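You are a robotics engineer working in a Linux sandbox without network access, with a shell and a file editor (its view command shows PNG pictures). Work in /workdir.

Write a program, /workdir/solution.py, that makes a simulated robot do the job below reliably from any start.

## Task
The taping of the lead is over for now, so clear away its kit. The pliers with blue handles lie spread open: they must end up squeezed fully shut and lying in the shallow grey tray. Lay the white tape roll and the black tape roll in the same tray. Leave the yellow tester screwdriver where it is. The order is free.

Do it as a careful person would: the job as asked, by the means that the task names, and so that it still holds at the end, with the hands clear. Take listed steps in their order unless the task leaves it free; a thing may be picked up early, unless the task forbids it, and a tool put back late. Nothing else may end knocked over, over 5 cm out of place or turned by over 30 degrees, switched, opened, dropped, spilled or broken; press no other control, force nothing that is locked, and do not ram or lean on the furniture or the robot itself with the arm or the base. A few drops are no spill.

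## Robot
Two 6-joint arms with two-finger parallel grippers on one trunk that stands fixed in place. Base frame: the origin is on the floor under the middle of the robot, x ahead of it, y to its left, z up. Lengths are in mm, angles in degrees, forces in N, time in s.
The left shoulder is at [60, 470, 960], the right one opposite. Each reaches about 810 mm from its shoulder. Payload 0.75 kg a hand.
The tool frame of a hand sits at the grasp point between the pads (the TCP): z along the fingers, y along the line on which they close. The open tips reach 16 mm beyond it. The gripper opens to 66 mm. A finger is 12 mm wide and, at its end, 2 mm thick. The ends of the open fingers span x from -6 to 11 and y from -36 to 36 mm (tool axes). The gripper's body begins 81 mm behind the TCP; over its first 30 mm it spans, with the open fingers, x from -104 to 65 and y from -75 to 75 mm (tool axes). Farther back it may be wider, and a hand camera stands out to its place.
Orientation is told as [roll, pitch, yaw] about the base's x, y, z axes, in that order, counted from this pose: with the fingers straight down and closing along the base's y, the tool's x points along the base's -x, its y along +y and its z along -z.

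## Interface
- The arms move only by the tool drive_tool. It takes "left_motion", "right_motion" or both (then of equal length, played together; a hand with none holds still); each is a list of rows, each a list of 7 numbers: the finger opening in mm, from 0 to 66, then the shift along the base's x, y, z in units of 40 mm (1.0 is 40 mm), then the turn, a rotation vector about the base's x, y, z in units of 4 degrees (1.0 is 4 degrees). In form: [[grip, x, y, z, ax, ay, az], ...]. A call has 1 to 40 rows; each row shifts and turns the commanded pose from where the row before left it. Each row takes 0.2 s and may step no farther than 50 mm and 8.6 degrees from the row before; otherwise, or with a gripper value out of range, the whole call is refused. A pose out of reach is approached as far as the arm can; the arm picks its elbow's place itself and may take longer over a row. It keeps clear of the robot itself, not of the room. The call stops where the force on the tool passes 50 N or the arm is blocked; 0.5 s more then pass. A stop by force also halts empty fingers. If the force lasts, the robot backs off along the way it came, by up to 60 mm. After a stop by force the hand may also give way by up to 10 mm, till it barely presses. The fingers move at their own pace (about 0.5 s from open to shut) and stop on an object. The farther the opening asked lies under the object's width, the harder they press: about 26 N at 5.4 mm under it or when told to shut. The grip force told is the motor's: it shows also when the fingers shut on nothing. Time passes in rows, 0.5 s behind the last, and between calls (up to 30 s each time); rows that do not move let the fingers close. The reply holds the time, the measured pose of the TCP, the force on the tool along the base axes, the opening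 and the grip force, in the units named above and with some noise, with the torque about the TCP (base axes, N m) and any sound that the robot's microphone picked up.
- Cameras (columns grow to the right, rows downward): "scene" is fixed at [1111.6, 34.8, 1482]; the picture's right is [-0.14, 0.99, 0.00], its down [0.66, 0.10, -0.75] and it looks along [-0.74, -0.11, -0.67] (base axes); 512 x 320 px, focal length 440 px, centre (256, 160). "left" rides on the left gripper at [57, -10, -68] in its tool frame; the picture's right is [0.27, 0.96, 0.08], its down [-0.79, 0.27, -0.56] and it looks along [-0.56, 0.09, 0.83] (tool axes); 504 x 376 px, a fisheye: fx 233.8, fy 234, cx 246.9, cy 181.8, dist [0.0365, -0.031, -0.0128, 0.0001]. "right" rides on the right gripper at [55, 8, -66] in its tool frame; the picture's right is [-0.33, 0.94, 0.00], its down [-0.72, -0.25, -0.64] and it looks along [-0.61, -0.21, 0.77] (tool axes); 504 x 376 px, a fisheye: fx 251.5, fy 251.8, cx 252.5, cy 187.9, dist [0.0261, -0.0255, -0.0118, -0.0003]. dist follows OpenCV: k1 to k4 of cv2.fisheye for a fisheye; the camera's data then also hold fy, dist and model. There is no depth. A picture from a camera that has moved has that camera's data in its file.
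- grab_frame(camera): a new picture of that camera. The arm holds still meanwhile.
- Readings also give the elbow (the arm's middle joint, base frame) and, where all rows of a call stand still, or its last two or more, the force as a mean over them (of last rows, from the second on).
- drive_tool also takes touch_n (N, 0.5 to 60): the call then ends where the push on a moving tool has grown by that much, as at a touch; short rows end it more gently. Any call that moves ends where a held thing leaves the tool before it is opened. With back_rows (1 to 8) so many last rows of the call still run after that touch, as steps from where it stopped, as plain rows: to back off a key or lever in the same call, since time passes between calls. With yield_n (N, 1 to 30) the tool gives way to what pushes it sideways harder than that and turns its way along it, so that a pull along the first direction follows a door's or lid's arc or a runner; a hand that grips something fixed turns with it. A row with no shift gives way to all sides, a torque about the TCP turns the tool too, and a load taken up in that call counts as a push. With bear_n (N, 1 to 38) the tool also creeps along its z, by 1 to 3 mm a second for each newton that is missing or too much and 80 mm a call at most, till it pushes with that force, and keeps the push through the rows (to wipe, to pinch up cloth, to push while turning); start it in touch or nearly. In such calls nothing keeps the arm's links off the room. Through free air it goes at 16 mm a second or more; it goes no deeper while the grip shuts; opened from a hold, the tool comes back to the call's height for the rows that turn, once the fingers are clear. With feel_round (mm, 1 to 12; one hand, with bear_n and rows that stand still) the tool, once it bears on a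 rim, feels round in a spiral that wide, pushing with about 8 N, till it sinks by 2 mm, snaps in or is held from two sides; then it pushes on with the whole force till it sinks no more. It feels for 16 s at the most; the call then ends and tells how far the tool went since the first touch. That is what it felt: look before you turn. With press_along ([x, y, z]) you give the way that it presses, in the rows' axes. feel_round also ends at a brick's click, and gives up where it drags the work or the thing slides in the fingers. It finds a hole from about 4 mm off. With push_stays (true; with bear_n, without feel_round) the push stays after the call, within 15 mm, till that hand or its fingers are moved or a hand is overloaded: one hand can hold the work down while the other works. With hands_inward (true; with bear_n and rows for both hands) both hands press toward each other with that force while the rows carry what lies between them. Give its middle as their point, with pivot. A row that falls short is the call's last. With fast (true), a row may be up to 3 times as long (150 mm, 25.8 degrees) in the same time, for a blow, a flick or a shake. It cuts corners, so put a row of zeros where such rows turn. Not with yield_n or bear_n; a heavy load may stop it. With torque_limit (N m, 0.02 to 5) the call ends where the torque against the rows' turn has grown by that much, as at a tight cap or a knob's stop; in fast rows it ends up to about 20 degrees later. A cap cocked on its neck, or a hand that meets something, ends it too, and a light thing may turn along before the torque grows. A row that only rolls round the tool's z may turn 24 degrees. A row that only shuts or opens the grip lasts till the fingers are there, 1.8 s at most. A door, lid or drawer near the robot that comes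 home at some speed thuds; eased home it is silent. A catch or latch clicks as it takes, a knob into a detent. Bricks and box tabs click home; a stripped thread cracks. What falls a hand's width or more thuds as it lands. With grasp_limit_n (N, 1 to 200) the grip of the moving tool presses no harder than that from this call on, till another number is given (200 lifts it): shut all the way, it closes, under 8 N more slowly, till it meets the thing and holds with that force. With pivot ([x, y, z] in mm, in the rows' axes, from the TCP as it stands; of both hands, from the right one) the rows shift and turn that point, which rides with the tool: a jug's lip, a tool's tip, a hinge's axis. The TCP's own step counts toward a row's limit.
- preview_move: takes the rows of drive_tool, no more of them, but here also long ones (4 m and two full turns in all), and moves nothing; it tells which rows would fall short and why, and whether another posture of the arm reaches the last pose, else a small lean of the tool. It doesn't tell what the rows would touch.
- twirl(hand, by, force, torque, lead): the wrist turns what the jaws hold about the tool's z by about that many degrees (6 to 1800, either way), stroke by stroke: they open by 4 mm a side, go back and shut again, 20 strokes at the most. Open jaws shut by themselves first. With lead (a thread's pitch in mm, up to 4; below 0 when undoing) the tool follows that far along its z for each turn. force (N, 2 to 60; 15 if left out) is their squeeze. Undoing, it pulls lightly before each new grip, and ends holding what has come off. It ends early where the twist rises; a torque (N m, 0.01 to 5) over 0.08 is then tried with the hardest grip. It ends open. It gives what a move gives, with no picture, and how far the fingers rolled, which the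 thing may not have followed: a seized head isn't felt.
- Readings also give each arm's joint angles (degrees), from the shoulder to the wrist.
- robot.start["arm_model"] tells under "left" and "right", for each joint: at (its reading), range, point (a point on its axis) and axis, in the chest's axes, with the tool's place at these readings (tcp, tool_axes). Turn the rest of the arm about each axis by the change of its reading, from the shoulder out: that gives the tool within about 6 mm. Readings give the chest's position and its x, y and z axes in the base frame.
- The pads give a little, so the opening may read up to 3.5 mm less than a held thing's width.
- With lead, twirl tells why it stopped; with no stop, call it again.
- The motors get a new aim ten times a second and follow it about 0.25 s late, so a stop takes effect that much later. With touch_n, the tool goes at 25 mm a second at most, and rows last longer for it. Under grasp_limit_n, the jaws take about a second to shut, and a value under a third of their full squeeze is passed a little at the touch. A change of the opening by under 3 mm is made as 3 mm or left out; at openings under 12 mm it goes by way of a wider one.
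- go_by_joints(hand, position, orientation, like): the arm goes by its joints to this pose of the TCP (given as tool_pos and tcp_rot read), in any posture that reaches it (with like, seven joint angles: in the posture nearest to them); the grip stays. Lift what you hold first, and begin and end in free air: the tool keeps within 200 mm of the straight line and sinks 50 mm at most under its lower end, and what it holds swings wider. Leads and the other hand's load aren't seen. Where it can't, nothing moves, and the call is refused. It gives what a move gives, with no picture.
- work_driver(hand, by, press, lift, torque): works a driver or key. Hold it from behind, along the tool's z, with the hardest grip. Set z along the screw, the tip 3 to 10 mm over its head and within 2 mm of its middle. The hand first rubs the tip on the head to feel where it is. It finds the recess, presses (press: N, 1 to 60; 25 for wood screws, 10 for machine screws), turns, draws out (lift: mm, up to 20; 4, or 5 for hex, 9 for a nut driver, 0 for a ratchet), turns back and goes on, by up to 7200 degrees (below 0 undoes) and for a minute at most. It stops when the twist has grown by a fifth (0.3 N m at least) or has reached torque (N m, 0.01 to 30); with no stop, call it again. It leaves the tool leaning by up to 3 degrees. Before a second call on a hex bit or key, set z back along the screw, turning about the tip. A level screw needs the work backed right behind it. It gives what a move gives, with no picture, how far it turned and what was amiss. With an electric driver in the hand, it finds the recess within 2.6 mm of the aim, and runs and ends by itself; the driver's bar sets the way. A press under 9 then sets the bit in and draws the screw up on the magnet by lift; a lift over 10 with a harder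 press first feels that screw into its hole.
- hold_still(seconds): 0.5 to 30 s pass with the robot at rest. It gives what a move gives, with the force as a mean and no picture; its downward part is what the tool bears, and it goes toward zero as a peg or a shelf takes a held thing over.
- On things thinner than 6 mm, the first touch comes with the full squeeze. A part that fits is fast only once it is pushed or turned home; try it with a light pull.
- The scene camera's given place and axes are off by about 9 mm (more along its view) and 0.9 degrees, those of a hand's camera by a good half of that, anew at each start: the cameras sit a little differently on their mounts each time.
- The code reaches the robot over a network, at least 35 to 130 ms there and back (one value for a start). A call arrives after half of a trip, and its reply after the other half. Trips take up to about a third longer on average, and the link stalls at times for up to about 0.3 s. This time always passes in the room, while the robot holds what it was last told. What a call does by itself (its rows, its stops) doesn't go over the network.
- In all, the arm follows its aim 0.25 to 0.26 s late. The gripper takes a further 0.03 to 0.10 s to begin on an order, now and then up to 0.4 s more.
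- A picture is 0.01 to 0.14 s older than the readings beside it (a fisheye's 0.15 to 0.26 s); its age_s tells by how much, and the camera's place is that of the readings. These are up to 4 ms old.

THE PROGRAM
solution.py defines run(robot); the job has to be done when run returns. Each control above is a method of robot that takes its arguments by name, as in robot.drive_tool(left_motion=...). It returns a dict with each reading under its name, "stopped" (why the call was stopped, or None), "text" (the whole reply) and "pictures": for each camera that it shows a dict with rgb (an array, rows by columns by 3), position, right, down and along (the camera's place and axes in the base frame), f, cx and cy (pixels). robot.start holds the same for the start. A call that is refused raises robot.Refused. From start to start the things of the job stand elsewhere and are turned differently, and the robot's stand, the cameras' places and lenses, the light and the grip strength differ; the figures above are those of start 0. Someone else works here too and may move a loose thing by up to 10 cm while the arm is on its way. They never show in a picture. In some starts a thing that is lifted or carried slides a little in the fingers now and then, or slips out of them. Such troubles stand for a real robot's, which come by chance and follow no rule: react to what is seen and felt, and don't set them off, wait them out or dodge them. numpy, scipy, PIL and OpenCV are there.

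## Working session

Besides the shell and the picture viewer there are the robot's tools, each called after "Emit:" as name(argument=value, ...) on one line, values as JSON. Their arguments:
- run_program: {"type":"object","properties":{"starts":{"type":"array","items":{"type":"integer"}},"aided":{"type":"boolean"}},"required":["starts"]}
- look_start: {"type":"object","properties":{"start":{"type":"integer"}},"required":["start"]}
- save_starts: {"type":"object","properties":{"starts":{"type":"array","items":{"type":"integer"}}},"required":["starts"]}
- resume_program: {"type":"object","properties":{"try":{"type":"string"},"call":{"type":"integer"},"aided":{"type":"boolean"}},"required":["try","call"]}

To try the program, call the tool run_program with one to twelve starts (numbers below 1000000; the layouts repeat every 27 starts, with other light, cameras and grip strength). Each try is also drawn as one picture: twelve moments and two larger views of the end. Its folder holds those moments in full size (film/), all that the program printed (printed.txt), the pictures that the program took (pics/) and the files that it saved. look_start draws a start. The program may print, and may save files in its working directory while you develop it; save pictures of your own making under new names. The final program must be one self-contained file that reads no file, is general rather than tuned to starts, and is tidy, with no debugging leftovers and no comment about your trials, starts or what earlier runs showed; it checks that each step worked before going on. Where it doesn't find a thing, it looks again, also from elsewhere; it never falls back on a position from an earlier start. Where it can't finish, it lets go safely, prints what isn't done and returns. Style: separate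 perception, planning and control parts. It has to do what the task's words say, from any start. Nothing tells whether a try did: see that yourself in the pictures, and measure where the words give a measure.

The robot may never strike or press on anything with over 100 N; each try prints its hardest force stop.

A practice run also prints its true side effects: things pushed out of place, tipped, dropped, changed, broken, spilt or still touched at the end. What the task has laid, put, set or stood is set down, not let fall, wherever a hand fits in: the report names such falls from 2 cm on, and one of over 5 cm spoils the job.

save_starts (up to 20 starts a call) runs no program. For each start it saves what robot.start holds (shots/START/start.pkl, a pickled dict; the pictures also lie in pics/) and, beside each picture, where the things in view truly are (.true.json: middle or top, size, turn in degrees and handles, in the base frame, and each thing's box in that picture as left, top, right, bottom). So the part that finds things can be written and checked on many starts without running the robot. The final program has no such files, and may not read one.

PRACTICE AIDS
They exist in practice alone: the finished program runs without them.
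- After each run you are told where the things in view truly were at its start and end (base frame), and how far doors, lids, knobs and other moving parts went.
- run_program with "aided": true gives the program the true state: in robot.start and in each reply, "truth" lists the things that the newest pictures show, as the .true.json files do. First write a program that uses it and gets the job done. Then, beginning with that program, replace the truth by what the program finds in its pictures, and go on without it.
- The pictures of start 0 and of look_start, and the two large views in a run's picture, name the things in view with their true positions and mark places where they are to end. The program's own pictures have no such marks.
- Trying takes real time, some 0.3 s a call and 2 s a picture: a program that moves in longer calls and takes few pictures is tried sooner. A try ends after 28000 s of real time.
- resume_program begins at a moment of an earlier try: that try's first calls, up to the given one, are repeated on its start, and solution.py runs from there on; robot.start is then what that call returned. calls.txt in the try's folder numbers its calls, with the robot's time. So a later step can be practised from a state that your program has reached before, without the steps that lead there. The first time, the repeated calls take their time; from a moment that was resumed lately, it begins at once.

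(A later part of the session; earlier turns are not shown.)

View /workdir/out/plans.png

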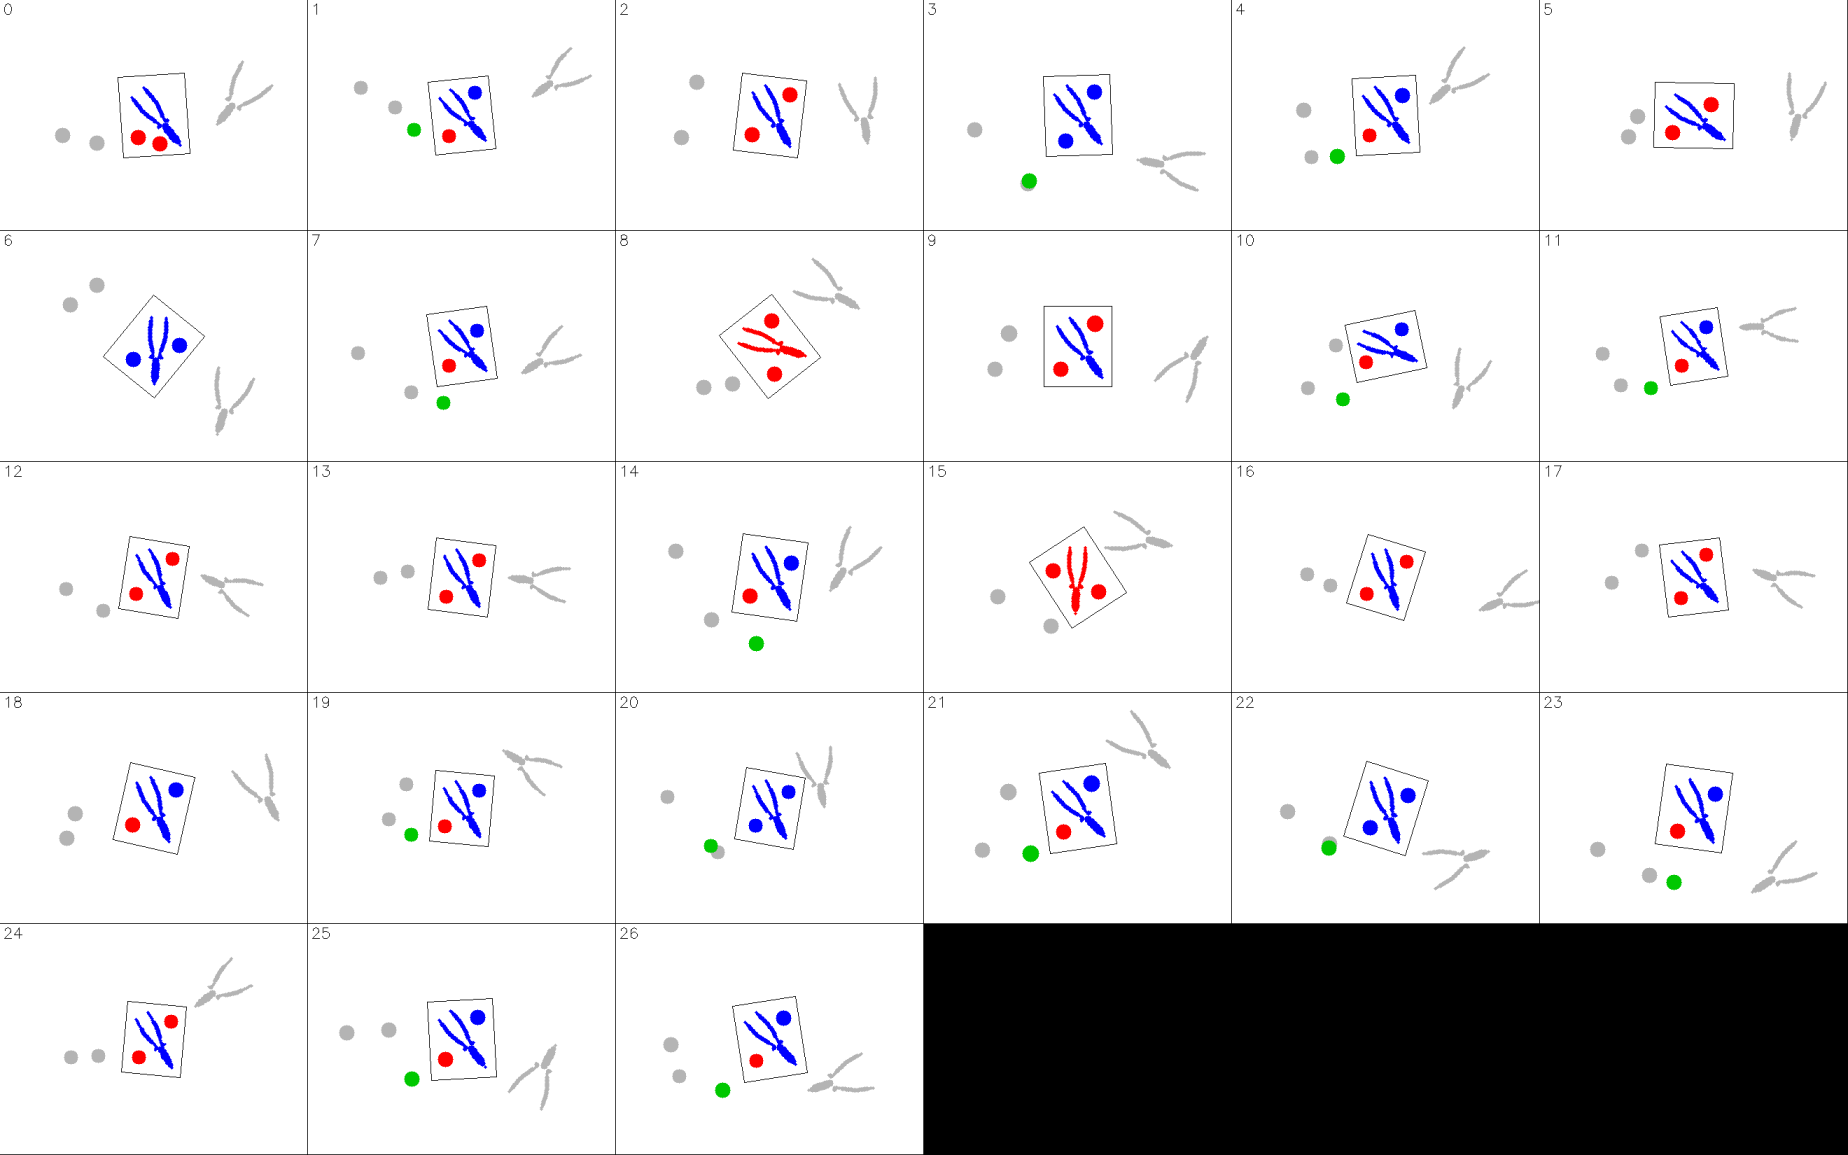

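```bash
cd /workdir && wc -l src/*.py dev/harness.py && cat src/a_head.py src/b_view.py src/c_bench.py
```

```text
   67 src/a_head.py
  185 src/b_view.py
  149 src/c_bench.py
  430 src/d_things.py
  312 src/e_plan.py
  161 src/f_control.py
  259 src/g_job.py
   50 dev/harness.py
 1613 total
"""Clear away the taping kit: squeeze the pliers shut, lay them and both tape rolls in the tray.

The file has four parts: perception (pictures to things), planning (things to hand poses),
control (hand poses to robot calls) and the job that ties them together.
Lengths are in mm, angles in degrees, forces in N, all in the base frame unless told otherwise.
"""
from copy import copy
from dataclasses import dataclass, replace
from itertools import combinations, product

import cv2
import numpy as np
from scipy import ndimage
from scipy.optimize import least_squares
from scipy.spatial import cKDTree
from scipy.spatial.transform import Rotation

HANDS = ("left", "right")
UP = np.array([0.0, 0.0, 1.0])
FINGERS_DOWN = np.diag([-1.0, 1.0, -1.0])
FULL_OPENING = 66.0
TIP_REACH = 16.0


def turn(axis, angle):
    """Rotation matrix (or a stack of them) about the axis 'x', 'y' or 'z'."""
    angle = np.radians(angle)
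    i = "xyz".index(axis)
    j, k = (i + 1) % 3, (i + 2) % 3
    matrix = np.zeros(np.shape(angle) + (3, 3))
    matrix[..., i, i] = 1.0
    matrix[..., j, j] = matrix[..., k, k] = np.cos(angle)
    matrix[..., k, j] = np.sin(angle)
    matrix[..., j, k] = -np.sin(angle)
    return matrix


def from_rotvec(vector):
    return Rotation.from_rotvec(vector, degrees=True).as_matrix()


def to_rotvec(matrix):
    return Rotation.from_matrix(matrix).as_rotvec(degrees=True)


def wrap(angle, period=360.0):
    return (angle + period / 2) % period - period / 2


def length(vector):
    return np.linalg.norm(vector, axis=-1)


def bearing(vector):
    return np.degrees(np.arctan2(vector[..., 1], vector[..., 0]))


def heading(angle):
    """Level unit vector (x, y) at this bearing."""
    return np.stack([np.cos(np.radians(angle)), np.sin(np.radians(angle))], axis=-1)


def at_height(xy, z):
    xy = np.asarray(xy, float)[..., :2]
    return np.concatenate([xy, np.broadcast_to(z, xy.shape[:-1])[..., None]], axis=-1)


# ======================================================================================
# Perception
# ======================================================================================

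LENS_LIMIT = 1.02   # radians off its axis to which a fisheye's picture is usable
UNIT_BALL = np.array([turn("z", a) @ turn("y", b)[0] for a, b in product(range(0, 360, 30), range(-90, 91, 30))])


class View:
    """A picture, the camera that took it, and a mask of the pixels that the robot leaves clear.

    The camera's told orientation errs by a small turn about the pivot.
    """

    def __init__(self, picture):
        self.position = self.pivot = np.array(picture["position"], float)
        self.axes = np.array([picture[name] for name in ("right", "down", "along")], float)
        self.focal = np.array([picture["f"], picture.get("fy", picture["f"])], float)
        self.centre = np.array([picture["cx"], picture["cy"]], float)
        self.dist = picture["dist"] if picture.get("model") == "fisheye" else None
        rgb = cv2.GaussianBlur(np.asarray(picture["rgb"], np.float32), (0, 0), 0.6)
        self.light = np.log(rgb.mean(axis=2) + 10.0)
        self.blue = (rgb[..., 2] - rgb[..., :2].max(axis=2)) / (rgb[..., 2] + 15.0)
        self.clear = np.ones(self.light.shape, np.float32)
        if self.dist is not None:
            rows, columns = np.indices(self.light.shape)
            off_axis = length((np.stack([columns, rows], axis=-1) - self.centre) / self.focal)
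            self.clear[off_axis > LENS_LIMIT] = 0.0

    def project(self, points):
        local = (points - self.position) @ self.axes.T
        if self.dist is None:
            gain = 1.0 / np.maximum(local[..., 2], 1.0)
        else:
            aside = length(local[..., :2]) + 1e-9
            angle = np.arctan2(aside, local[..., 2])
            square = np.minimum(angle, 1.2) ** 2
            gain = angle * np.polyval([*self.dist[::-1], 1.0], square) / aside
        return local[..., :2] * gain[..., None] * self.focal + self.centre

    def pixel_size(self, point):
        """Width that one pixel covers at this point."""
        return length(point - self.position) / self.focal[0]

    def sees(self, points):
        return sample(self.clear, self.project(points)) > 0.99

    def hide_hull(self, points):
        pixels = np.clip(self.project(points), -2000, 2000).astype(np.int32)
        cv2.fillConvexPoly(self.clear, cv2.convexHull(pixels), 0.0)

    def without(self, centres, radii):
        """This view with all that lies behind these balls out of sight."""
        view = copy(self)
        view.clear = self.clear.copy()
        for centre, radius in zip(centres, np.broadcast_to(radii, len(centres))):
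            if (centre - self.position) @ self.axes[2] > radius:
                view.hide_hull(centre + radius * UNIT_BALL)
        return view


def sample(image, pixels):
    """The image's values at sub-pixel places; 0 outside it."""
    places = np.reshape(pixels, (-1, 2))[:, ::-1].T
    return ndimage.map_coordinates(image, places, order=1).reshape(np.shape(pixels)[:-1])


def level_grid(middle, reach, step, z):
    """A square of points on a level plane; columns run along x and rows along y."""
    ticks = np.arange(-reach, reach + step / 2, step)
    return at_height(np.stack(np.meshgrid(middle[0] + ticks, middle[1] + ticks), axis=-1), z)


def strokes(start, end, count):
    """Short pieces of an edge, as pairs of points. Its dark side lies to the left of its way."""
    shares = (np.arange(count)[:, None] + np.array([0.5, 0.6])) / count
    return np.asarray(start) + shares[..., None] * (np.asarray(end) - np.asarray(start))


def seek_edges(view, pieces, search):
    """For each piece: the image normal, the nearby dark-to-light edge, its strength, if in sight."""
    pixels = view.project(pieces)
    way = pixels[:, 1] - pixels[:, 0]
    normal = np.stack([-way[:, 1], way[:, 0]], axis=-1) / (length(way)[:, None] + 1e-9)
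    offsets = np.arange(-search - 1.5, search + 1.6, 0.5)
    line = pixels[:, :1] + offsets[:, None] * normal[:, None]
    light, clear = sample(view.light, line), sample(view.clear, line) > 0.99
    rise = (light[:, 6:] + light[:, 4:-2] - light[:, 2:-4] - light[:, :-6]) / 2
    rise *= clear[:, 6:] & clear[:, :-6]
    offsets = offsets[3:-3]
    best = np.argmax(rise * (1.0 - 0.5 * (offsets / search) ** 2), axis=1)
    edge = pixels[:, 0] + offsets[best, None] * normal
    return normal, edge, rise[np.arange(len(best)), best], clear[:, clear.shape[1] // 2]


def fit_outline(views, outline, start, spread, searches):
    """Fit the values of outline(values, view) to the edges in the views, seeking so many mm wide.

    Returns the values and, for each piece of the outline, if it is in sight and if it lies on an edge.
    """
    start = np.asarray(start, float)
    values = start
    for search in searches:
        targets = []
        for view in views:
            pieces = outline(values, view)
            pixels = np.clip(round(search / view.pixel_size(pieces.mean(axis=(0, 1)))), 2, 40)
            normal, edge, strength, _ = seek_edges(view, pieces, pixels)
            targets.append((view, normal, edge, np.clip((strength - 0.05) / 0.2, 0, 1), max(0.7, pixels / 4)))

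        def misfit(trial):
            parts = [(trial - start) / spread]
            for view, normal, edge, weight, slack in targets:
                miss = np.sum((view.project(outline(trial, view)[:, 0]) - edge) * normal, axis=1)
                parts.append(weight * slack * np.arctan(miss / slack))
            return np.concatenate(parts)

        values = least_squares(misfit, values, x_scale=spread, max_nfev=12).x
    found = [seek_edges(view, outline(values, view), 1.5)[2:] for view in views]
    strength, in_sight = (np.array(part) for part in zip(*found))
    return values, in_sight.any(axis=0), np.any(in_sight & (strength > 0.12), axis=0)


# ---- The hand's own fingers -----------------------------------------------------------

# A finger's outline as its camera sees it: tool x, distance outward from the pad, tool z.
FINGER_OUTLINE = np.array([[14.5, 16.7, -16.0], [8.0, 3.1, 16.2], [7.7, 0.0, 16.0],
                           [-1.0, 0.0, 15.7], [-12.5, 3.2, -16.0]])
# A finger's cross sections: tool z, half width along x, thickness.
FINGER_SECTIONS = np.array([[16.0, 6.0, 3.0], [8.0, 7.5, 7.0], [0.0, 9.0, 10.5], [-8.0, 11.0, 14.0],
                            [-18.0, 13.5, 19.0], [-30.0, 16.0, 28.0], [-42.0, 19.0, 42.0],
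                            [-70.0, 22.0, 42.0]])
PAD_MIDDLE = 2.5    # tool x of the pads' middle line


def finger_corners(opening, side, margin=0.0):
    """Points on the four long edges of one finger, in the tool frame."""
    return np.array([[PAD_MIDDLE + along * (half + margin), side * (opening / 2 + out), z + margin]
                     for z, half, thickness in FINGER_SECTIONS
                     for along in (-1, 1) for out in (-margin, thickness + margin)])


def finger_strokes(opening):
    pieces = []
    for side in (-1, 1):
        corners = (FINGER_OUTLINE + [0.0, opening / 2, 0.0]) * [1, side, 1]
        for first, count in ((0, 14), (2, 6), (3, 12)):
            pieces.append(strokes(*corners[first:first + 2][::side], count))
    return np.concatenate(pieces)


class HandView(View):
    """A hand camera's picture; seat and seat_axes tell how that camera sits in the tool frame."""

    def __init__(self, picture, seat, seat_axes, opening):
        super().__init__(picture)
        self.seat, self.seat_axes, self.opening = seat, seat_axes, opening
        self.rotation = self.read_rotation = self.axes.T @ seat_axes
        self.tcp = self.pivot = self.position - self.rotation @ seat
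        self.features = self.bench = None

    def set_pose(self, mount, skew, shift=0.0):
        """Correct the camera's seat on the tool by mount and the tool's orientation by skew."""
        self.rotation = from_rotvec(skew) @ self.read_rotation
        self.position = self.tcp + shift + self.rotation @ (self.seat + mount)
        self.axes = self.seat_axes @ self.rotation.T

    def hide_fingers(self):
        for side in (-1, 1):
            self.hide_hull(self.tcp + finger_corners(self.opening, side, 1.5) @ self.rotation.T)


def measure_mount(view):
    """How far a hand camera sits from its told place, by its view of the fingers; with a score."""
    pieces = finger_strokes(view.opening)

    def outline(mount, _):
        return view.tcp + (pieces - mount) @ view.rotation.T

    fits = [fit_outline([view], outline, [x, y, 0.0], np.full(3, 6.0), (5.5, 3.5, 1.7, 1.0))
            for x, y in product((0, -7, 7, -14, 14), (0, -7, 7))]
    mount, _, on_edge = max(fits, key=lambda fit: fit[2].mean())
    return mount, on_edge.mean()


# ---- The bench, known by its speckles -------------------------------------------------

def top_view(view, channel, grid):
    """A channel as it looks on the grid, and where that is in sight; the rest is filled smoothly."""
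    pixels = view.project(grid)
    values, seen = sample(channel, pixels), sample(view.clear, pixels) > 0.99
    usual = np.median(values[seen]) if seen.any() else 0.0
    fill = (blurred(values * seen, 12) + 1e-4 * usual) / (blurred(seen, 12) + 1e-4)
    return np.where(seen, values, fill), seen


def blurred(image, sigma):
    return cv2.GaussianBlur(image.astype(np.float32), (0, 0), sigma)


def speckles(view, bench):
    """Marks on the bench: their places, their rays in the camera's axes, and their descriptors."""
    height = view.position[2] - bench
    step = height / 230
    grid = level_grid(view.position + 0.8 * height * view.axes[2], 1.2 * height, step, bench)
    light, seen = top_view(view, view.light, grid)
    grain = np.clip(128 + 800 * (blurred(light, 0.8) - blurred(light, 6)), 0, 255).astype(np.uint8)
    sift = cv2.SIFT_create(2500, contrastThreshold=0.01)
    found = sift.detect(grain, cv2.erode(seen.astype(np.uint8), np.ones((13, 13))))
    upright = [cv2.KeyPoint(*mark.pt, mark.size, 0, mark.response, mark.octave)
               for mark in {mark.pt: mark for mark in found}.values()]
    if len(upright) < 20:
        return None
    marks, descriptors = sift.compute(grain, upright)
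    places = at_height(grid[0, 0, :2] + step * np.array([mark.pt for mark in marks]), bench)
    return places, (places - view.position) @ view.axes.T, descriptors


def shared_speckles(first, second):
    """The rays of the marks that two views have in common; None if they are too few."""
    if first.features is None or second.features is None:
        return None
    (places_a, rays_a, looks_a), (places_b, rays_b, looks_b) = first.features, second.features
    matches = [(best.queryIdx, best.trainIdx) for best, rival in cv2.BFMatcher().knnMatch(looks_a, looks_b, 2)
               if best.distance < 0.8 * rival.distance
               and length(places_a[best.queryIdx] - places_b[best.trainIdx]) < 70]
    if len(matches) < 20:
        return None
    a, b = np.array(matches).T
    tolerance = 1.2 * max(view.pixel_size(places_a[a].mean(axis=0)) for view in (first, second))
    _, agree = cv2.findHomography(places_a[a, :2], places_b[b, :2], cv2.RANSAC, tolerance)
    kept = np.flatnonzero(agree)
    if len(kept) < 20:
        return None
    kept = kept[::1 + len(kept) // 80]
    return rays_a[a[kept]], rays_b[b[kept]]


def posture_change(first, second):
    """A measure, in mm, of how far the arm has moved between two views."""
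    return length(first.tcp - second.tcp) + 5 * length(to_rotvec(first.read_rotation @ second.read_rotation.T))


class HandEye:
    """What one hand's pictures tell of its camera's mount, its true orientation and the bench's height.

    The arm's readings drift with its posture, so the last two are found anew with every picture.
    """

    SKEW_DRIFT, PLACE_DRIFT = 0.003, 0.012      # for each mm of posture change

    def __init__(self, picture, tcp, rotation, bench):
        first = View(picture)
        self.seat, self.seat_axes = (first.position - tcp) @ rotation, first.axes @ rotation
        self.mount, self.mount_score = np.zeros(3), 0.0
        self.skew, self.skew_doubt = np.zeros(3), 3.0
        self.bench, self.bench_doubt = bench, 60.0
        self.views, self.links = [], []

    @property
    def knows_bench(self):
        return self.bench_doubt < 9.0

    def take_in(self, picture, opening, load=None):
        """Refine the calibration with a new picture; returns its view, with the pose corrected."""
        view = HandView(picture, self.seat, self.seat_axes, opening)
        if self.mount_score < 0.9 and view.opening > FULL_OPENING - 2:
            mount, score = measure_mount(view)
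            if score > max(self.mount_score, 0.7):
                self.mount, self.mount_score = mount, score
        view.set_pose(self.mount, self.skew)
        view.hide_fingers()
        view.features = speckles(view.without(*load.hull()) if load else view, self.bench)
        change = posture_change(self.views[-1], view) if self.views else 0.0
        self.skew_doubt += self.SKEW_DRIFT * change
        self.bench_doubt += self.PLACE_DRIFT * change
        self.views = [old for old in self.views if 20 < length(old.position - view.position) < 300][-3:] + [view]
        self.links = [link for link in self.links if link[0] in self.views and link[1] in self.views]
        offered = [(old, view, shared_speckles(old, view)) for old in self.views[:-1]]
        sound = [link for link in offered if link[2] is not None and self._adjust([link])[2] < 25]
        self.links += sound
        bench, skew, _ = self._adjust(self.links)
        if sound:
            self.skew, self.skew_doubt = skew, 0.7
            self.bench, self.bench_doubt = bench, 0.018 * (view.position[2] - bench)
        view.set_pose(self.mount, self.skew)
        view.bench = self.bench
        return view

    def _adjust(self, links):
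        """Turn and shift the views, and lift the bench, till the shared marks fall together.

        Returns the bench's height, the newest view's skew, and how unlikely the outcome is.
        """
        views = self.views
        changes = np.array([posture_change(a, b) for a, b in zip(views, views[1:])])[:, None]

        def on_bench(view, rays, bench):
            rays = rays @ view.axes
            return view.position + rays * (bench - view.position[2]) / rays[:, 2:]

        def misfit(values):
            bench, (skews, shifts) = values[0], values[1:].reshape(2, -1, 3)
            for view, skew, shift in zip(views, skews, shifts):
                view.set_pose(self.mount, skew, shift)
            parts = [(bench - self.bench) / self.bench_doubt, (skews[-1] - self.skew) / self.skew_doubt,
                     shifts[-1] / 0.05, np.diff(shifts, axis=0) / (0.3 + self.PLACE_DRIFT * changes),
                     np.diff(skews, axis=0) / (0.15 + self.SKEW_DRIFT * changes)]
            for first, second, rays in links:
                a, b = on_bench(first, rays[0], bench), on_bench(second, rays[1], bench)
                parts.append(np.arcsinh((a - b)[:, :2] / np.hypot(first.pixel_size(a), second.pixel_size(b))[:, None]))
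            return np.concatenate([np.ravel(part) for part in parts])

        start = np.r_[self.bench, np.tile(self.skew, len(views)), np.zeros(3 * len(views))]
        values = least_squares(misfit, start, max_nfev=40).x
        rest = misfit(values)
        return values[0], values[1:].reshape(2, -1, 3)[0, -1], rest @ rest - 0.15 * len(rest)


def bare_bench(views, grid):
    """Where on the grid two views show the same speckles, and where two views could have."""
    bare, compared = np.zeros((2,) + grid.shape[:2], bool)
    grains = []
    for view in views:
        light, seen = top_view(view, view.light, grid)
        steep = view.position[2] - grid[..., 2] > 0.5 * length(view.position - grid)
        grains.append((blurred(light, 0.7) - blurred(light, 2.5), ndimage.binary_erosion(seen, iterations=2) & steep))
    for (a, seen_a), (b, seen_b) in combinations(grains, 2):
        power = np.sqrt(blurred(a * a, 3) * blurred(b * b, 3))
        compared |= seen_a & seen_b
        bare |= seen_a & seen_b & (blurred(a * b, 3) > 0.55 * power) & (power < 0.07 ** 2)
    return bare, compared
```

```bash
cd /workdir && cat src/d_things.py
```

```text
# ---- The things. Each model has a usual size, and a scale that is measured. -----------

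@dataclass(frozen=True)
class Tray:
    middle: np.ndarray          # of its underside
    yaw: float                  # bearing of its length
    size: np.ndarray            # outer length and width
    score: float = 0.0
    sides_seen: int = 0

    USUAL_SIZE = np.array([243.0, 203.0])
    WALL = 3.0

    @property
    def height(self):
        return 0.05 * self.size.sum()

    @property
    def floor(self):
        return self.middle[2] + self.WALL

    def corners(self, inset=0.0, height=0.0):
        signs = np.array([[1, -1], [1, 1], [-1, 1], [-1, -1]])
        return self.middle + at_height(signs * (self.size / 2 - inset), height) @ turn("z", self.yaw).T

    def room(self, points):
        """How far points lie within the walls; negative for those outside."""
        local = (points - self.middle) @ turn("z", self.yaw)
        return np.min(self.size / 2 - self.WALL - np.abs(local[..., :2]), axis=-1)

    def outline(self, eye):
        """Both edges of the four dark bands that the walls make for a camera at eye."""
        outer = [self.corners(0.0, 0.0), self.corners(0.0, self.height)]
        inner = [self.corners(self.WALL, self.WALL), self.corners(self.WALL, self.height)]
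        pieces = []
        for side in range(4):
            ends = [side, (side + 1) % 4]
            faces_eye = int(heading(self.yaw + 90 * side) @ (eye - outer[0][side])[:2] > 0)
            pieces += [strokes(*outer[1 - faces_eye][ends], 24), strokes(*inner[faces_eye][ends[::-1]], 16)[2:-2]]
        return np.concatenate(pieces)


@dataclass(frozen=True, kw_only=True)
class Thing:
    name: str
    middle: np.ndarray          # on its underside, below the place where it is gripped
    yaw: float = 0.0
    lean: tuple = (0.0, 0.0)    # rotation vector about x and y
    scale: float = 1.0
    score: float = 0.0

    SURE_SCORE = {"pliers": 0.85, "white roll": 0.75, "black roll": 0.56}

    @property
    def is_sure(self):
        return self.score > self.SURE_SCORE[self.name]

    @property
    def attitude(self):
        return from_rotvec([*self.lean, 0.0]) @ turn("z", self.yaw)

    @property
    def height(self):
        return self.USUAL_HEIGHT * self.scale

    def hull(self):
        """Balls that enclose the thing: their centres and radii."""
        centres, radii = self.discs()
        return centres, radii + 4.0


@dataclass(frozen=True, kw_only=True)
class Roll(Thing):
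    glow: float = 0.0           # how much lighter it looks against its ground than against the bench

    USUAL_RADIUS, USUAL_HEIGHT = 24.5, 17.3
    TRAY_GLOW, HALO = 0.35, -0.25
    VARIES = {"glow": 0.05}     # what is fitted besides place and size, with its usual spread
    # Radii of the hole and of the core as shares of the roll's; then the log brightness, against the
    # bench, of the ground in the hole, and of the tape's face, the core's face, the inner and outer wall.
    LOOKS = {"white roll": (0.66, 0.725, -0.5, (0.37, -1.0, -1.2, -0.15)),
             "black roll": (0.815, 0.885, -0.35, (-0.75, 0.3, -0.55, -1.1))}

    @property
    def radius(self):
        return self.USUAL_RADIUS * self.scale

    def discs(self):
        """The footprint as discs: their centres and radii."""
        return (self.middle + self.attitude[:, 2] * self.height / 2)[None], np.array([self.radius])

    def patch(self, blur):
        """Where to compare model and picture: spokes across the roll's upper face."""
        return self.ring(max(0.65 - blur / 9, 0.1), min(1.12 + blur / 8, 1.6))

    def ring(self, inner, outer):
        """Points in the plane of the upper face, between two shares of the radius."""
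        spokes = heading(np.arange(0, 360, 3))[:, None] * np.linspace(inner, outer, 26)[:, None]
        return self.middle + at_height(spokes * self.radius, self.height) @ self.attitude.T

    def is_likely(self, view):
        """Only the white roll's face is much lighter than its hole."""
        face, hole = (np.median(self.seen(view, self.ring(*shares))) for shares in ((0.78, 0.96), (0.3, 0.62)))
        return face - hole > 0.62 if self.name == "white roll" else face - hole < 0.58

    @staticmethod
    def seen(view, points):
        return sample(view.light, view.project(points))

    @staticmethod
    def pattern(spokes):
        """The edges along the spokes, at an even contrast all round."""
        spokes = ndimage.uniform_filter1d(spokes - ndimage.gaussian_filter1d(spokes, 4.0), 5, axis=0)
        power = ndimage.uniform_filter1d(np.mean(spokes ** 2, axis=1), 11)
        return spokes / np.sqrt(power[:, None] + 0.0005)

    def render(self, eye, points, blur):
        """The log brightness that a camera at eye sees in the direction of each point."""
        hole, core, ground, shades = self.LOOKS[self.name]
        tape_face, core_face, inner, outer = np.add(shades, self.glow)
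        attitude = self.attitude
        eye, rays = (eye - self.middle) @ attitude, (points - eye) @ attitude
        top, foot = (eye[:2] + rays[..., :2] * (height - eye[2]) / rays[..., 2:] for height in (self.height, 0.0))
        way = foot - top
        share = np.clip(-np.sum(top * way, axis=-1) / (np.sum(way * way, axis=-1) + 1e-9), 0, 1)

        def within(offsets, part):
            return 0.5 + 0.5 * np.tanh((part * self.radius - length(offsets)) / blur)

        nearest = top + share[..., None] * way
        around = self.HALO * np.exp(-np.maximum(length(nearest) - self.radius, 0.0) / 5.0)
        rings = [around + (outer - around) * within(nearest, 1.0), tape_face, core_face,
                 inner + (ground - inner) * within(foot, hole)]
        return rings[0] + sum((inside - outside) * within(top, part)
                              for outside, inside, part in zip(rings, rings[1:], (1.0, core, hole)))


def ball_chain(knots, count):
    """Evenly spaced balls (x, y, radius) through the given ones."""
    knots = np.array(knots, float)
    run = np.r_[0.0, np.cumsum(length(np.diff(knots[:, :2], axis=0)))]
    return np.stack([np.interp(np.linspace(0, run[-1], count), run, knot) for knot in knots.T], axis=1)


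@dataclass(frozen=True, kw_only=True)
class Pliers(Thing):
    """Their yaw is the bearing from the jaws to the handles."""
    name: str = "pliers"
    spread: float = 0.0         # angle by which they stand open

    # The shut pliers as balls: distance behind the pivot, distance off the middle line, radius.
    HANDLE = np.vstack([ball_chain([[36, 9.6, 5.7], [42, 9.6, 6.0], [52, 11.6, 5.9], [64, 15.8, 7.0],
                                    [80, 19.7, 6.9], [100, 23.4, 7.2], [125, 23.0, 6.7], [151.3, 21.9, 5.7]], 30),
                        ball_chain([[37.4, 10.9, 7.7], [33.9, 19.1, 3.8]], 4)])
    HEAD = ball_chain([[-43, 0, 6], [-20, 0, 13], [0, 0, 14], [25, 0, 12]], 7)
    GRIP = 40.0
    USUAL_HEIGHT = 15.0
    VARIES = {"yaw": 6.0, "spread": 8.0}

    def discs(self, with_head=True):
        """Centres and radii of the balls that make up the pliers, or only their blue handles."""
        half = self.HANDLE @ turn("z", self.spread / 2).T
        balls = np.vstack([half, half * [1, -1, 1]] + ([self.HEAD] if with_head else []))
        local = at_height((balls[:, :2] - [self.GRIP, 0.0]) * self.scale, self.height / 2)
        return self.middle + local @ self.attitude.T, balls[:, 2] * self.scale

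    def patch(self, blur):
        """Where to compare model and picture: points on and around the handles."""
        centres, _ = self.discs(with_head=False)
        grid = level_grid(centres.mean(axis=0), 130, 1.0 + blur / 2, centres[:, 2].mean())
        return grid[cKDTree(centres[:, :2]).query(grid[..., :2])[0] < 13 + 3 * blur][:, None]

    def is_likely(self, view):
        return -5 < self.spread < 40

    @staticmethod
    def seen(view, points):
        """From 0 for the ground's colour to 1 for the handles'."""
        blue = sample(view.blue, view.project(points))
        full = max(np.percentile(blue, 92), 0.3)
        none = max(np.percentile(blue, 25), 0.0)
        return np.clip(((blue - none) / max(full - none, 0.15) - 0.15) / 0.7, 0, 1)

    @staticmethod
    def pattern(values):
        return (values - values.mean()) / (values.std() + 1e-3)

    def render(self, eye, points, blur):
        """1 where a camera at eye sees a handle in the direction of a point, else 0."""
        return render_balls(*self.discs(with_head=False), eye, points, blur)


def render_balls(centres, radii, eye, points, blur):
    rays = (points - eye) / length(points - eye)[..., None]
    offsets = centres - eye
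    misses = np.sqrt(np.maximum(np.sum(offsets ** 2, axis=1) - (rays @ offsets.T) ** 2, 0.0))
    return 0.5 + 0.5 * np.tanh(np.max(radii - misses, axis=-1) / blur)


def peaks(scores, count, apart, least):
    """Indices of the highest local maxima of a map."""
    found = np.argwhere((scores == ndimage.maximum_filter(scores, apart)) & (scores > least))
    return [tuple(index) for index in sorted(found, key=lambda index: -scores[tuple(index)])[:count]]


def match_template(image, template, faint):
    """Correlation of a square template centred on each cell; low where the image's contrast is faint."""
    template = (template - template.mean()) / template.std() / template.size
    variance = ndimage.uniform_filter(image ** 2, len(template)) - ndimage.uniform_filter(image, len(template)) ** 2
    return cv2.filter2D(image, -1, template, borderType=cv2.BORDER_REFLECT) / np.sqrt(variance + faint ** 2)


def fit_tray(views, tray, resize=False, doubt=15.0):
    """The tray near where it is thought to be; its score is 0 unless the sides in sight fix its place.

    With resize its size is measured. Otherwise small errors of scale, height and tilt are allowed
    for, so that a far side, seen at a flat angle, doesn't shift the tray much.
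    """
    def model(values):
        return Tray(at_height(values[:2], tray.middle[2]), values[2], values[3:] if resize else tray.size)

    def outline(values, view):
        pieces = model(values).outline(view.position)
        if resize:
            return pieces
        pieces = pieces + values[3] * (pieces - model(values).middle) + values[4] * UP
        return view.pivot + (pieces - view.pivot) @ from_rotvec([*values[5:], 0.0])

    start = np.r_[tray.middle[:2], tray.yaw, tray.size if resize else np.zeros(4)]
    spread = np.r_[doubt, doubt, 0.4 * doubt, [15.0, 15.0] if resize else [0.02, 5.0, 1.5, 1.5]] / 3
    values, in_sight, on_edge = fit_outline(views, outline, start, spread, np.geomspace(25.0, 2.0, 5))
    in_sight, on_edge = (flags.reshape(4, -1).sum(axis=1) for flags in (in_sight, on_edge))
    seen, missing = on_edge >= np.maximum(0.35 * in_sight, 6), on_edge < 0.35 * in_sight - 3
    fixed = seen[::2].any() and seen[1::2].any() and not missing.any()
    return replace(model(values), score=fixed * on_edge.sum() / (in_sight.sum() + 10), sides_seen=seen.sum())


def find_tray(view, near, reach, size=None):
    """Search the level of near for a dark rectangle with walls; None if there is none."""
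    step = 4.0
    grid = level_grid(near, reach + 170, step, near[2] + 11)
    light, seen = top_view(view, view.light, grid)
    slopes = [ndimage.gaussian_filter(light, 1.0, order) * ndimage.binary_erosion(seen, iterations=2)
              for order in ((0, 1), (1, 0))]
    usual = Tray.USUAL_SIZE if size is None else size
    guesses = []
    for yaw in range(0, 180, 4):
        spin = cv2.getRotationMatrix2D(((len(grid) - 1) / 2,) * 2, yaw, 1.0)
        total, halves = 0.0, []
        for axis in (0, 1):
            across, along = (np.tensordot(heading(yaw + 90 * k), slopes, 1) for k in (axis, axis + 1))
            edges = np.sign(across) * np.clip(np.abs(across) - 2 * np.abs(along), 0, 0.08) / 0.08
            edges = cv2.warpAffine(edges.astype(np.float32), spin, edges.shape)
            edges = ndimage.uniform_filter1d(edges, int(0.8 * usual[1 - axis] / step), axis=axis)
            tried = np.arange(int(0.42 * usual[axis] / step), int(0.64 * usual[axis] / step))
            pairs = np.array([np.roll(edges, -half, 1 - axis) - np.roll(edges, half, 1 - axis)
                              for half in tried])
            total = total + pairs.max(axis=0)
            halves.append(tried[pairs.argmax(axis=0)])
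        for row, column in peaks(total, 2, 15, 1.0):
            cell = cv2.invertAffineTransform(spin) @ [column, row, 1.0]
            seen_size = 2 * step * np.array([half[row, column] for half in halves]) - 10.0
            guesses.append(Tray(at_height(grid[0, 0, :2] + step * cell, near[2]), yaw,
                                seen_size if size is None else size, total[row, column]))
    guesses.sort(key=lambda guess: -guess.score)
    fits = [fit_tray([view], guess, resize=size is None) for guess in guesses[:8]]
    fits = [fit for fit in fits if fit.score > 0.5 and fit.sides_seen >= (4 if size is None else 3)
            and np.all(np.abs(fit.size / Tray.USUAL_SIZE - 1) < 0.25)]
    return max(fits, key=lambda fit: fit.score, default=None)


def fit_rendering(view, thing, blur, flat):
    """One round of fit_thing, with the model blurred by so many mm."""
    points = thing.patch(blur)
    in_sight = view.sees(points).all(axis=1)
    if in_sight.mean() < 0.35:
        return replace(thing, score=0.0)
    points = points[in_sight]

    def model(steps):
        rise, lean, growth = (0.0, 0.0, 0.05 * steps[-1]) if flat else (6 * steps[-1], 6 * steps[-3:-1], 0.0)
        varied = {name: getattr(thing, name) + spread * step
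                  for (name, spread), step in zip(thing.VARIES.items(), steps[2:])}
        return replace(thing, middle=thing.middle + [6 * steps[0], 6 * steps[1], rise],
                       lean=np.add(thing.lean, lean), scale=thing.scale + growth, **varied)

    def standard(values):
        return thing.pattern(values).ravel() / np.sqrt(values.size)

    def drawn(steps):
        return standard(model(steps).render(view.position, points, blur))

    seen = standard(thing.seen(view, points))
    steps = least_squares(lambda trial: np.r_[drawn(trial) - seen, 0.02 * trial],
                          np.zeros(len(thing.VARIES) + (3 if flat else 5)), max_nfev=20, ftol=1e-3).x
    return replace(model(steps), score=float(drawn(steps) @ seen))


def fit_thing(view, thing, flat=True):
    """The thing near where it is thought to be; its score is 0 if too little of it is in sight.

    If it is taken to lie flat on its level, its size is measured; otherwise its height and its lean.
    """
    for blur in (2.5, 0.6):
        thing = fit_rendering(view, thing, max(blur, 1.4 * view.pixel_size(thing.middle)), flat)
    return thing if abs(thing.scale - 1) < 0.22 and thing.is_likely(view) else replace(thing, score=0.0)


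def find_rolls(view, name, near, reach):
    """All that looks like the named roll on the level of near, the best first."""
    step = np.clip(1.2 * view.pixel_size(near), 1.2, 2.0)
    half = int(38 / step)

    def detail(image):
        return np.tanh((image - blurred(image, 3.0)) / 0.2)

    usual = Roll(name=name, middle=near, glow=Roll.TRAY_GLOW / 3)
    grid = level_grid(near, reach + half * step, step, near[2] + usual.height)
    light, seen = top_view(view, view.light, grid)
    details, scales = detail(light) * seen, (0.88, 0.96, 1.04, 1.12)
    scores = np.zeros((len(scales),) + light.shape)
    tile = int(np.clip(0.3 * (view.position[2] - near[2]) / step, 20, 80))
    for row, column in product(range(half, len(grid) - half, tile), repeat=2):
        rows, columns = (slice(first, min(first + tile, len(grid) - half)) for first in (row, column))
        if seen[rows, columns].any():
            middle = grid[rows, columns].mean(axis=(0, 1))
            patch = details[rows.start - half:rows.stop + half, columns.start - half:columns.stop + half]
            for chart, scale in zip(scores, scales):
                template = replace(usual, middle=at_height(middle, near[2]), scale=scale).render(
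                    view.position, level_grid(middle, half * step, step, middle[2]), max(step, view.pixel_size(middle)))
                chart[rows, columns] = match_template(patch, detail(template), 0.2)[half:-half, half:-half]
    fits = [fit_thing(view, replace(usual, middle=at_height(grid[cell], near[2]),
                                    scale=scales[scores.argmax(axis=0)[cell]]))
            for cell in peaks(scores.max(axis=0), 8, half, 0.15)]
    return sorted((fit for fit in fits if fit.score > 0.3), key=lambda fit: -fit.score)


def find_pliers(view, near, reach):
    """All that looks like two blue handles, open or shut, on the level of near; the best first."""
    step = 3.0
    grid = level_grid(near, reach + 130, step, near[2] + Pliers.USUAL_HEIGHT / 2)
    blue, _ = top_view(view, view.blue, grid)
    blue = np.clip(blue, 0.1, 0.55)
    blue = ndimage.gaussian_filter(blue - ndimage.grey_opening(blue, 15), 1.2)
    guesses = []
    for yaw, spread in product(range(0, 360, 10), (0.0, 12.0, 25.0)):
        usual = Pliers(middle=at_height(-50 * heading(yaw), 0.0), yaw=yaw, spread=spread)
        template = usual.render(1e4 * UP, level_grid((0, 0), 96, step, 0.0), 5.0)
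        scores = match_template(blue, template, 0.03)
        cell = np.unravel_index(scores.argmax(), scores.shape)
        guesses.append(replace(usual, middle=at_height(grid[cell] + usual.middle, near[2]), score=scores[cell]))
    guesses.sort(key=lambda guess: -guess.score)
    turned = [guess for guess in guesses if abs(wrap(guess.yaw - guesses[0].yaw)) > 90]
    fits = [fit_thing(view, guess) for guess in guesses[:3] + turned[:1] if guess.score > 0.25]
    return sorted((fit for fit in fits if fit.score > 0.7), key=lambda fit: -fit.score)


def find_thing(view, name, near, reach):
    return find_pliers(view, near, reach) if name == "pliers" else find_rolls(view, name, near, reach)


class Workplace:
    """The tray and the things, where a hand's camera saw them last."""

    STRAY = 150.0       # how far from its last place a thing is sought

    def __init__(self):
        self.tray = None
        self.things = {}

    def others(self, name):
        return [thing for thing in self.things.values() if thing.name != name]

    def in_tray(self, thing):
        return self.tray.room(thing.middle) > 0

    def is_stowed(self, name):
        """Whether the thing lay flat within the tray's walls, and shut if it is the pliers."""
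        thing = self.things.get(name)
        if thing is None or not thing.is_sure or length(thing.lean) > 0:
            return False
        centres, radii = thing.discs()
        return np.min(self.tray.room(centres) - radii) > -4 and (name != "pliers" or thing.spread < 3)

    def measure_tray(self, views, near):
        """Find the tray and its size in views from above."""
        for view in views:
            tray = find_tray(view, at_height(near, views[-1].bench), self.STRAY)
            tray = tray and fit_tray(views, tray, resize=True)
            if tray and tray.score > 0.5:
                self.tray = tray
                return True
        return False

    def follow_tray(self, view, search=False):
        """Note where the view shows the tray; what lies in it goes along. False if it doesn't show it."""
        old = self.tray = replace(self.tray, middle=at_height(self.tray.middle, view.bench))
        tray = fit_tray([view], old, doubt=7.0)
        if tray.score < 0.55 and search:
            tray = find_tray(view, old.middle, self.STRAY, old.size) or tray
        if tray.score < 0.5:
            return False
        spin = wrap(tray.yaw - old.yaw, 180)
        for thing in list(filter(self.in_tray, self.things.values())):
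            middle = tray.middle + turn("z", spin) @ (thing.middle - old.middle)
            self.things[thing.name] = replace(thing, middle=middle, yaw=thing.yaw + spin)
        self.tray = replace(tray, yaw=old.yaw + spin)
        return True

    def laid_flat(self, thing, bench):
        """The thing as it would lie on the bench or the tray's floor."""
        inside = self.in_tray(thing)
        thing = replace(thing, middle=at_height(thing.middle, bench + inside * Tray.WALL), lean=(0.0, 0.0))
        return replace(thing, glow=inside * Roll.TRAY_GLOW) if isinstance(thing, Roll) else thing

    def follow(self, name, view, near=None):
        """The thing as the view shows it at its last place or, failing that, around near; else None."""
        thing = self.things.get(name)
        thing = thing and fit_thing(view, self.laid_flat(thing, view.bench))
        if not (thing and thing.is_sure) and near is not None:
            found = find_thing(view, name, at_height(near, view.bench), self.STRAY)
            thing = found and fit_thing(view, self.laid_flat(found[0], view.bench))
        if not (thing and thing.is_sure):
            return None
        self.things[name] = thing
        return thing

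    def lose(self, thing):
        """Note that the thing is about there, but has to be seen again."""
        self.things[thing.name] = replace(thing, score=0.0)
```

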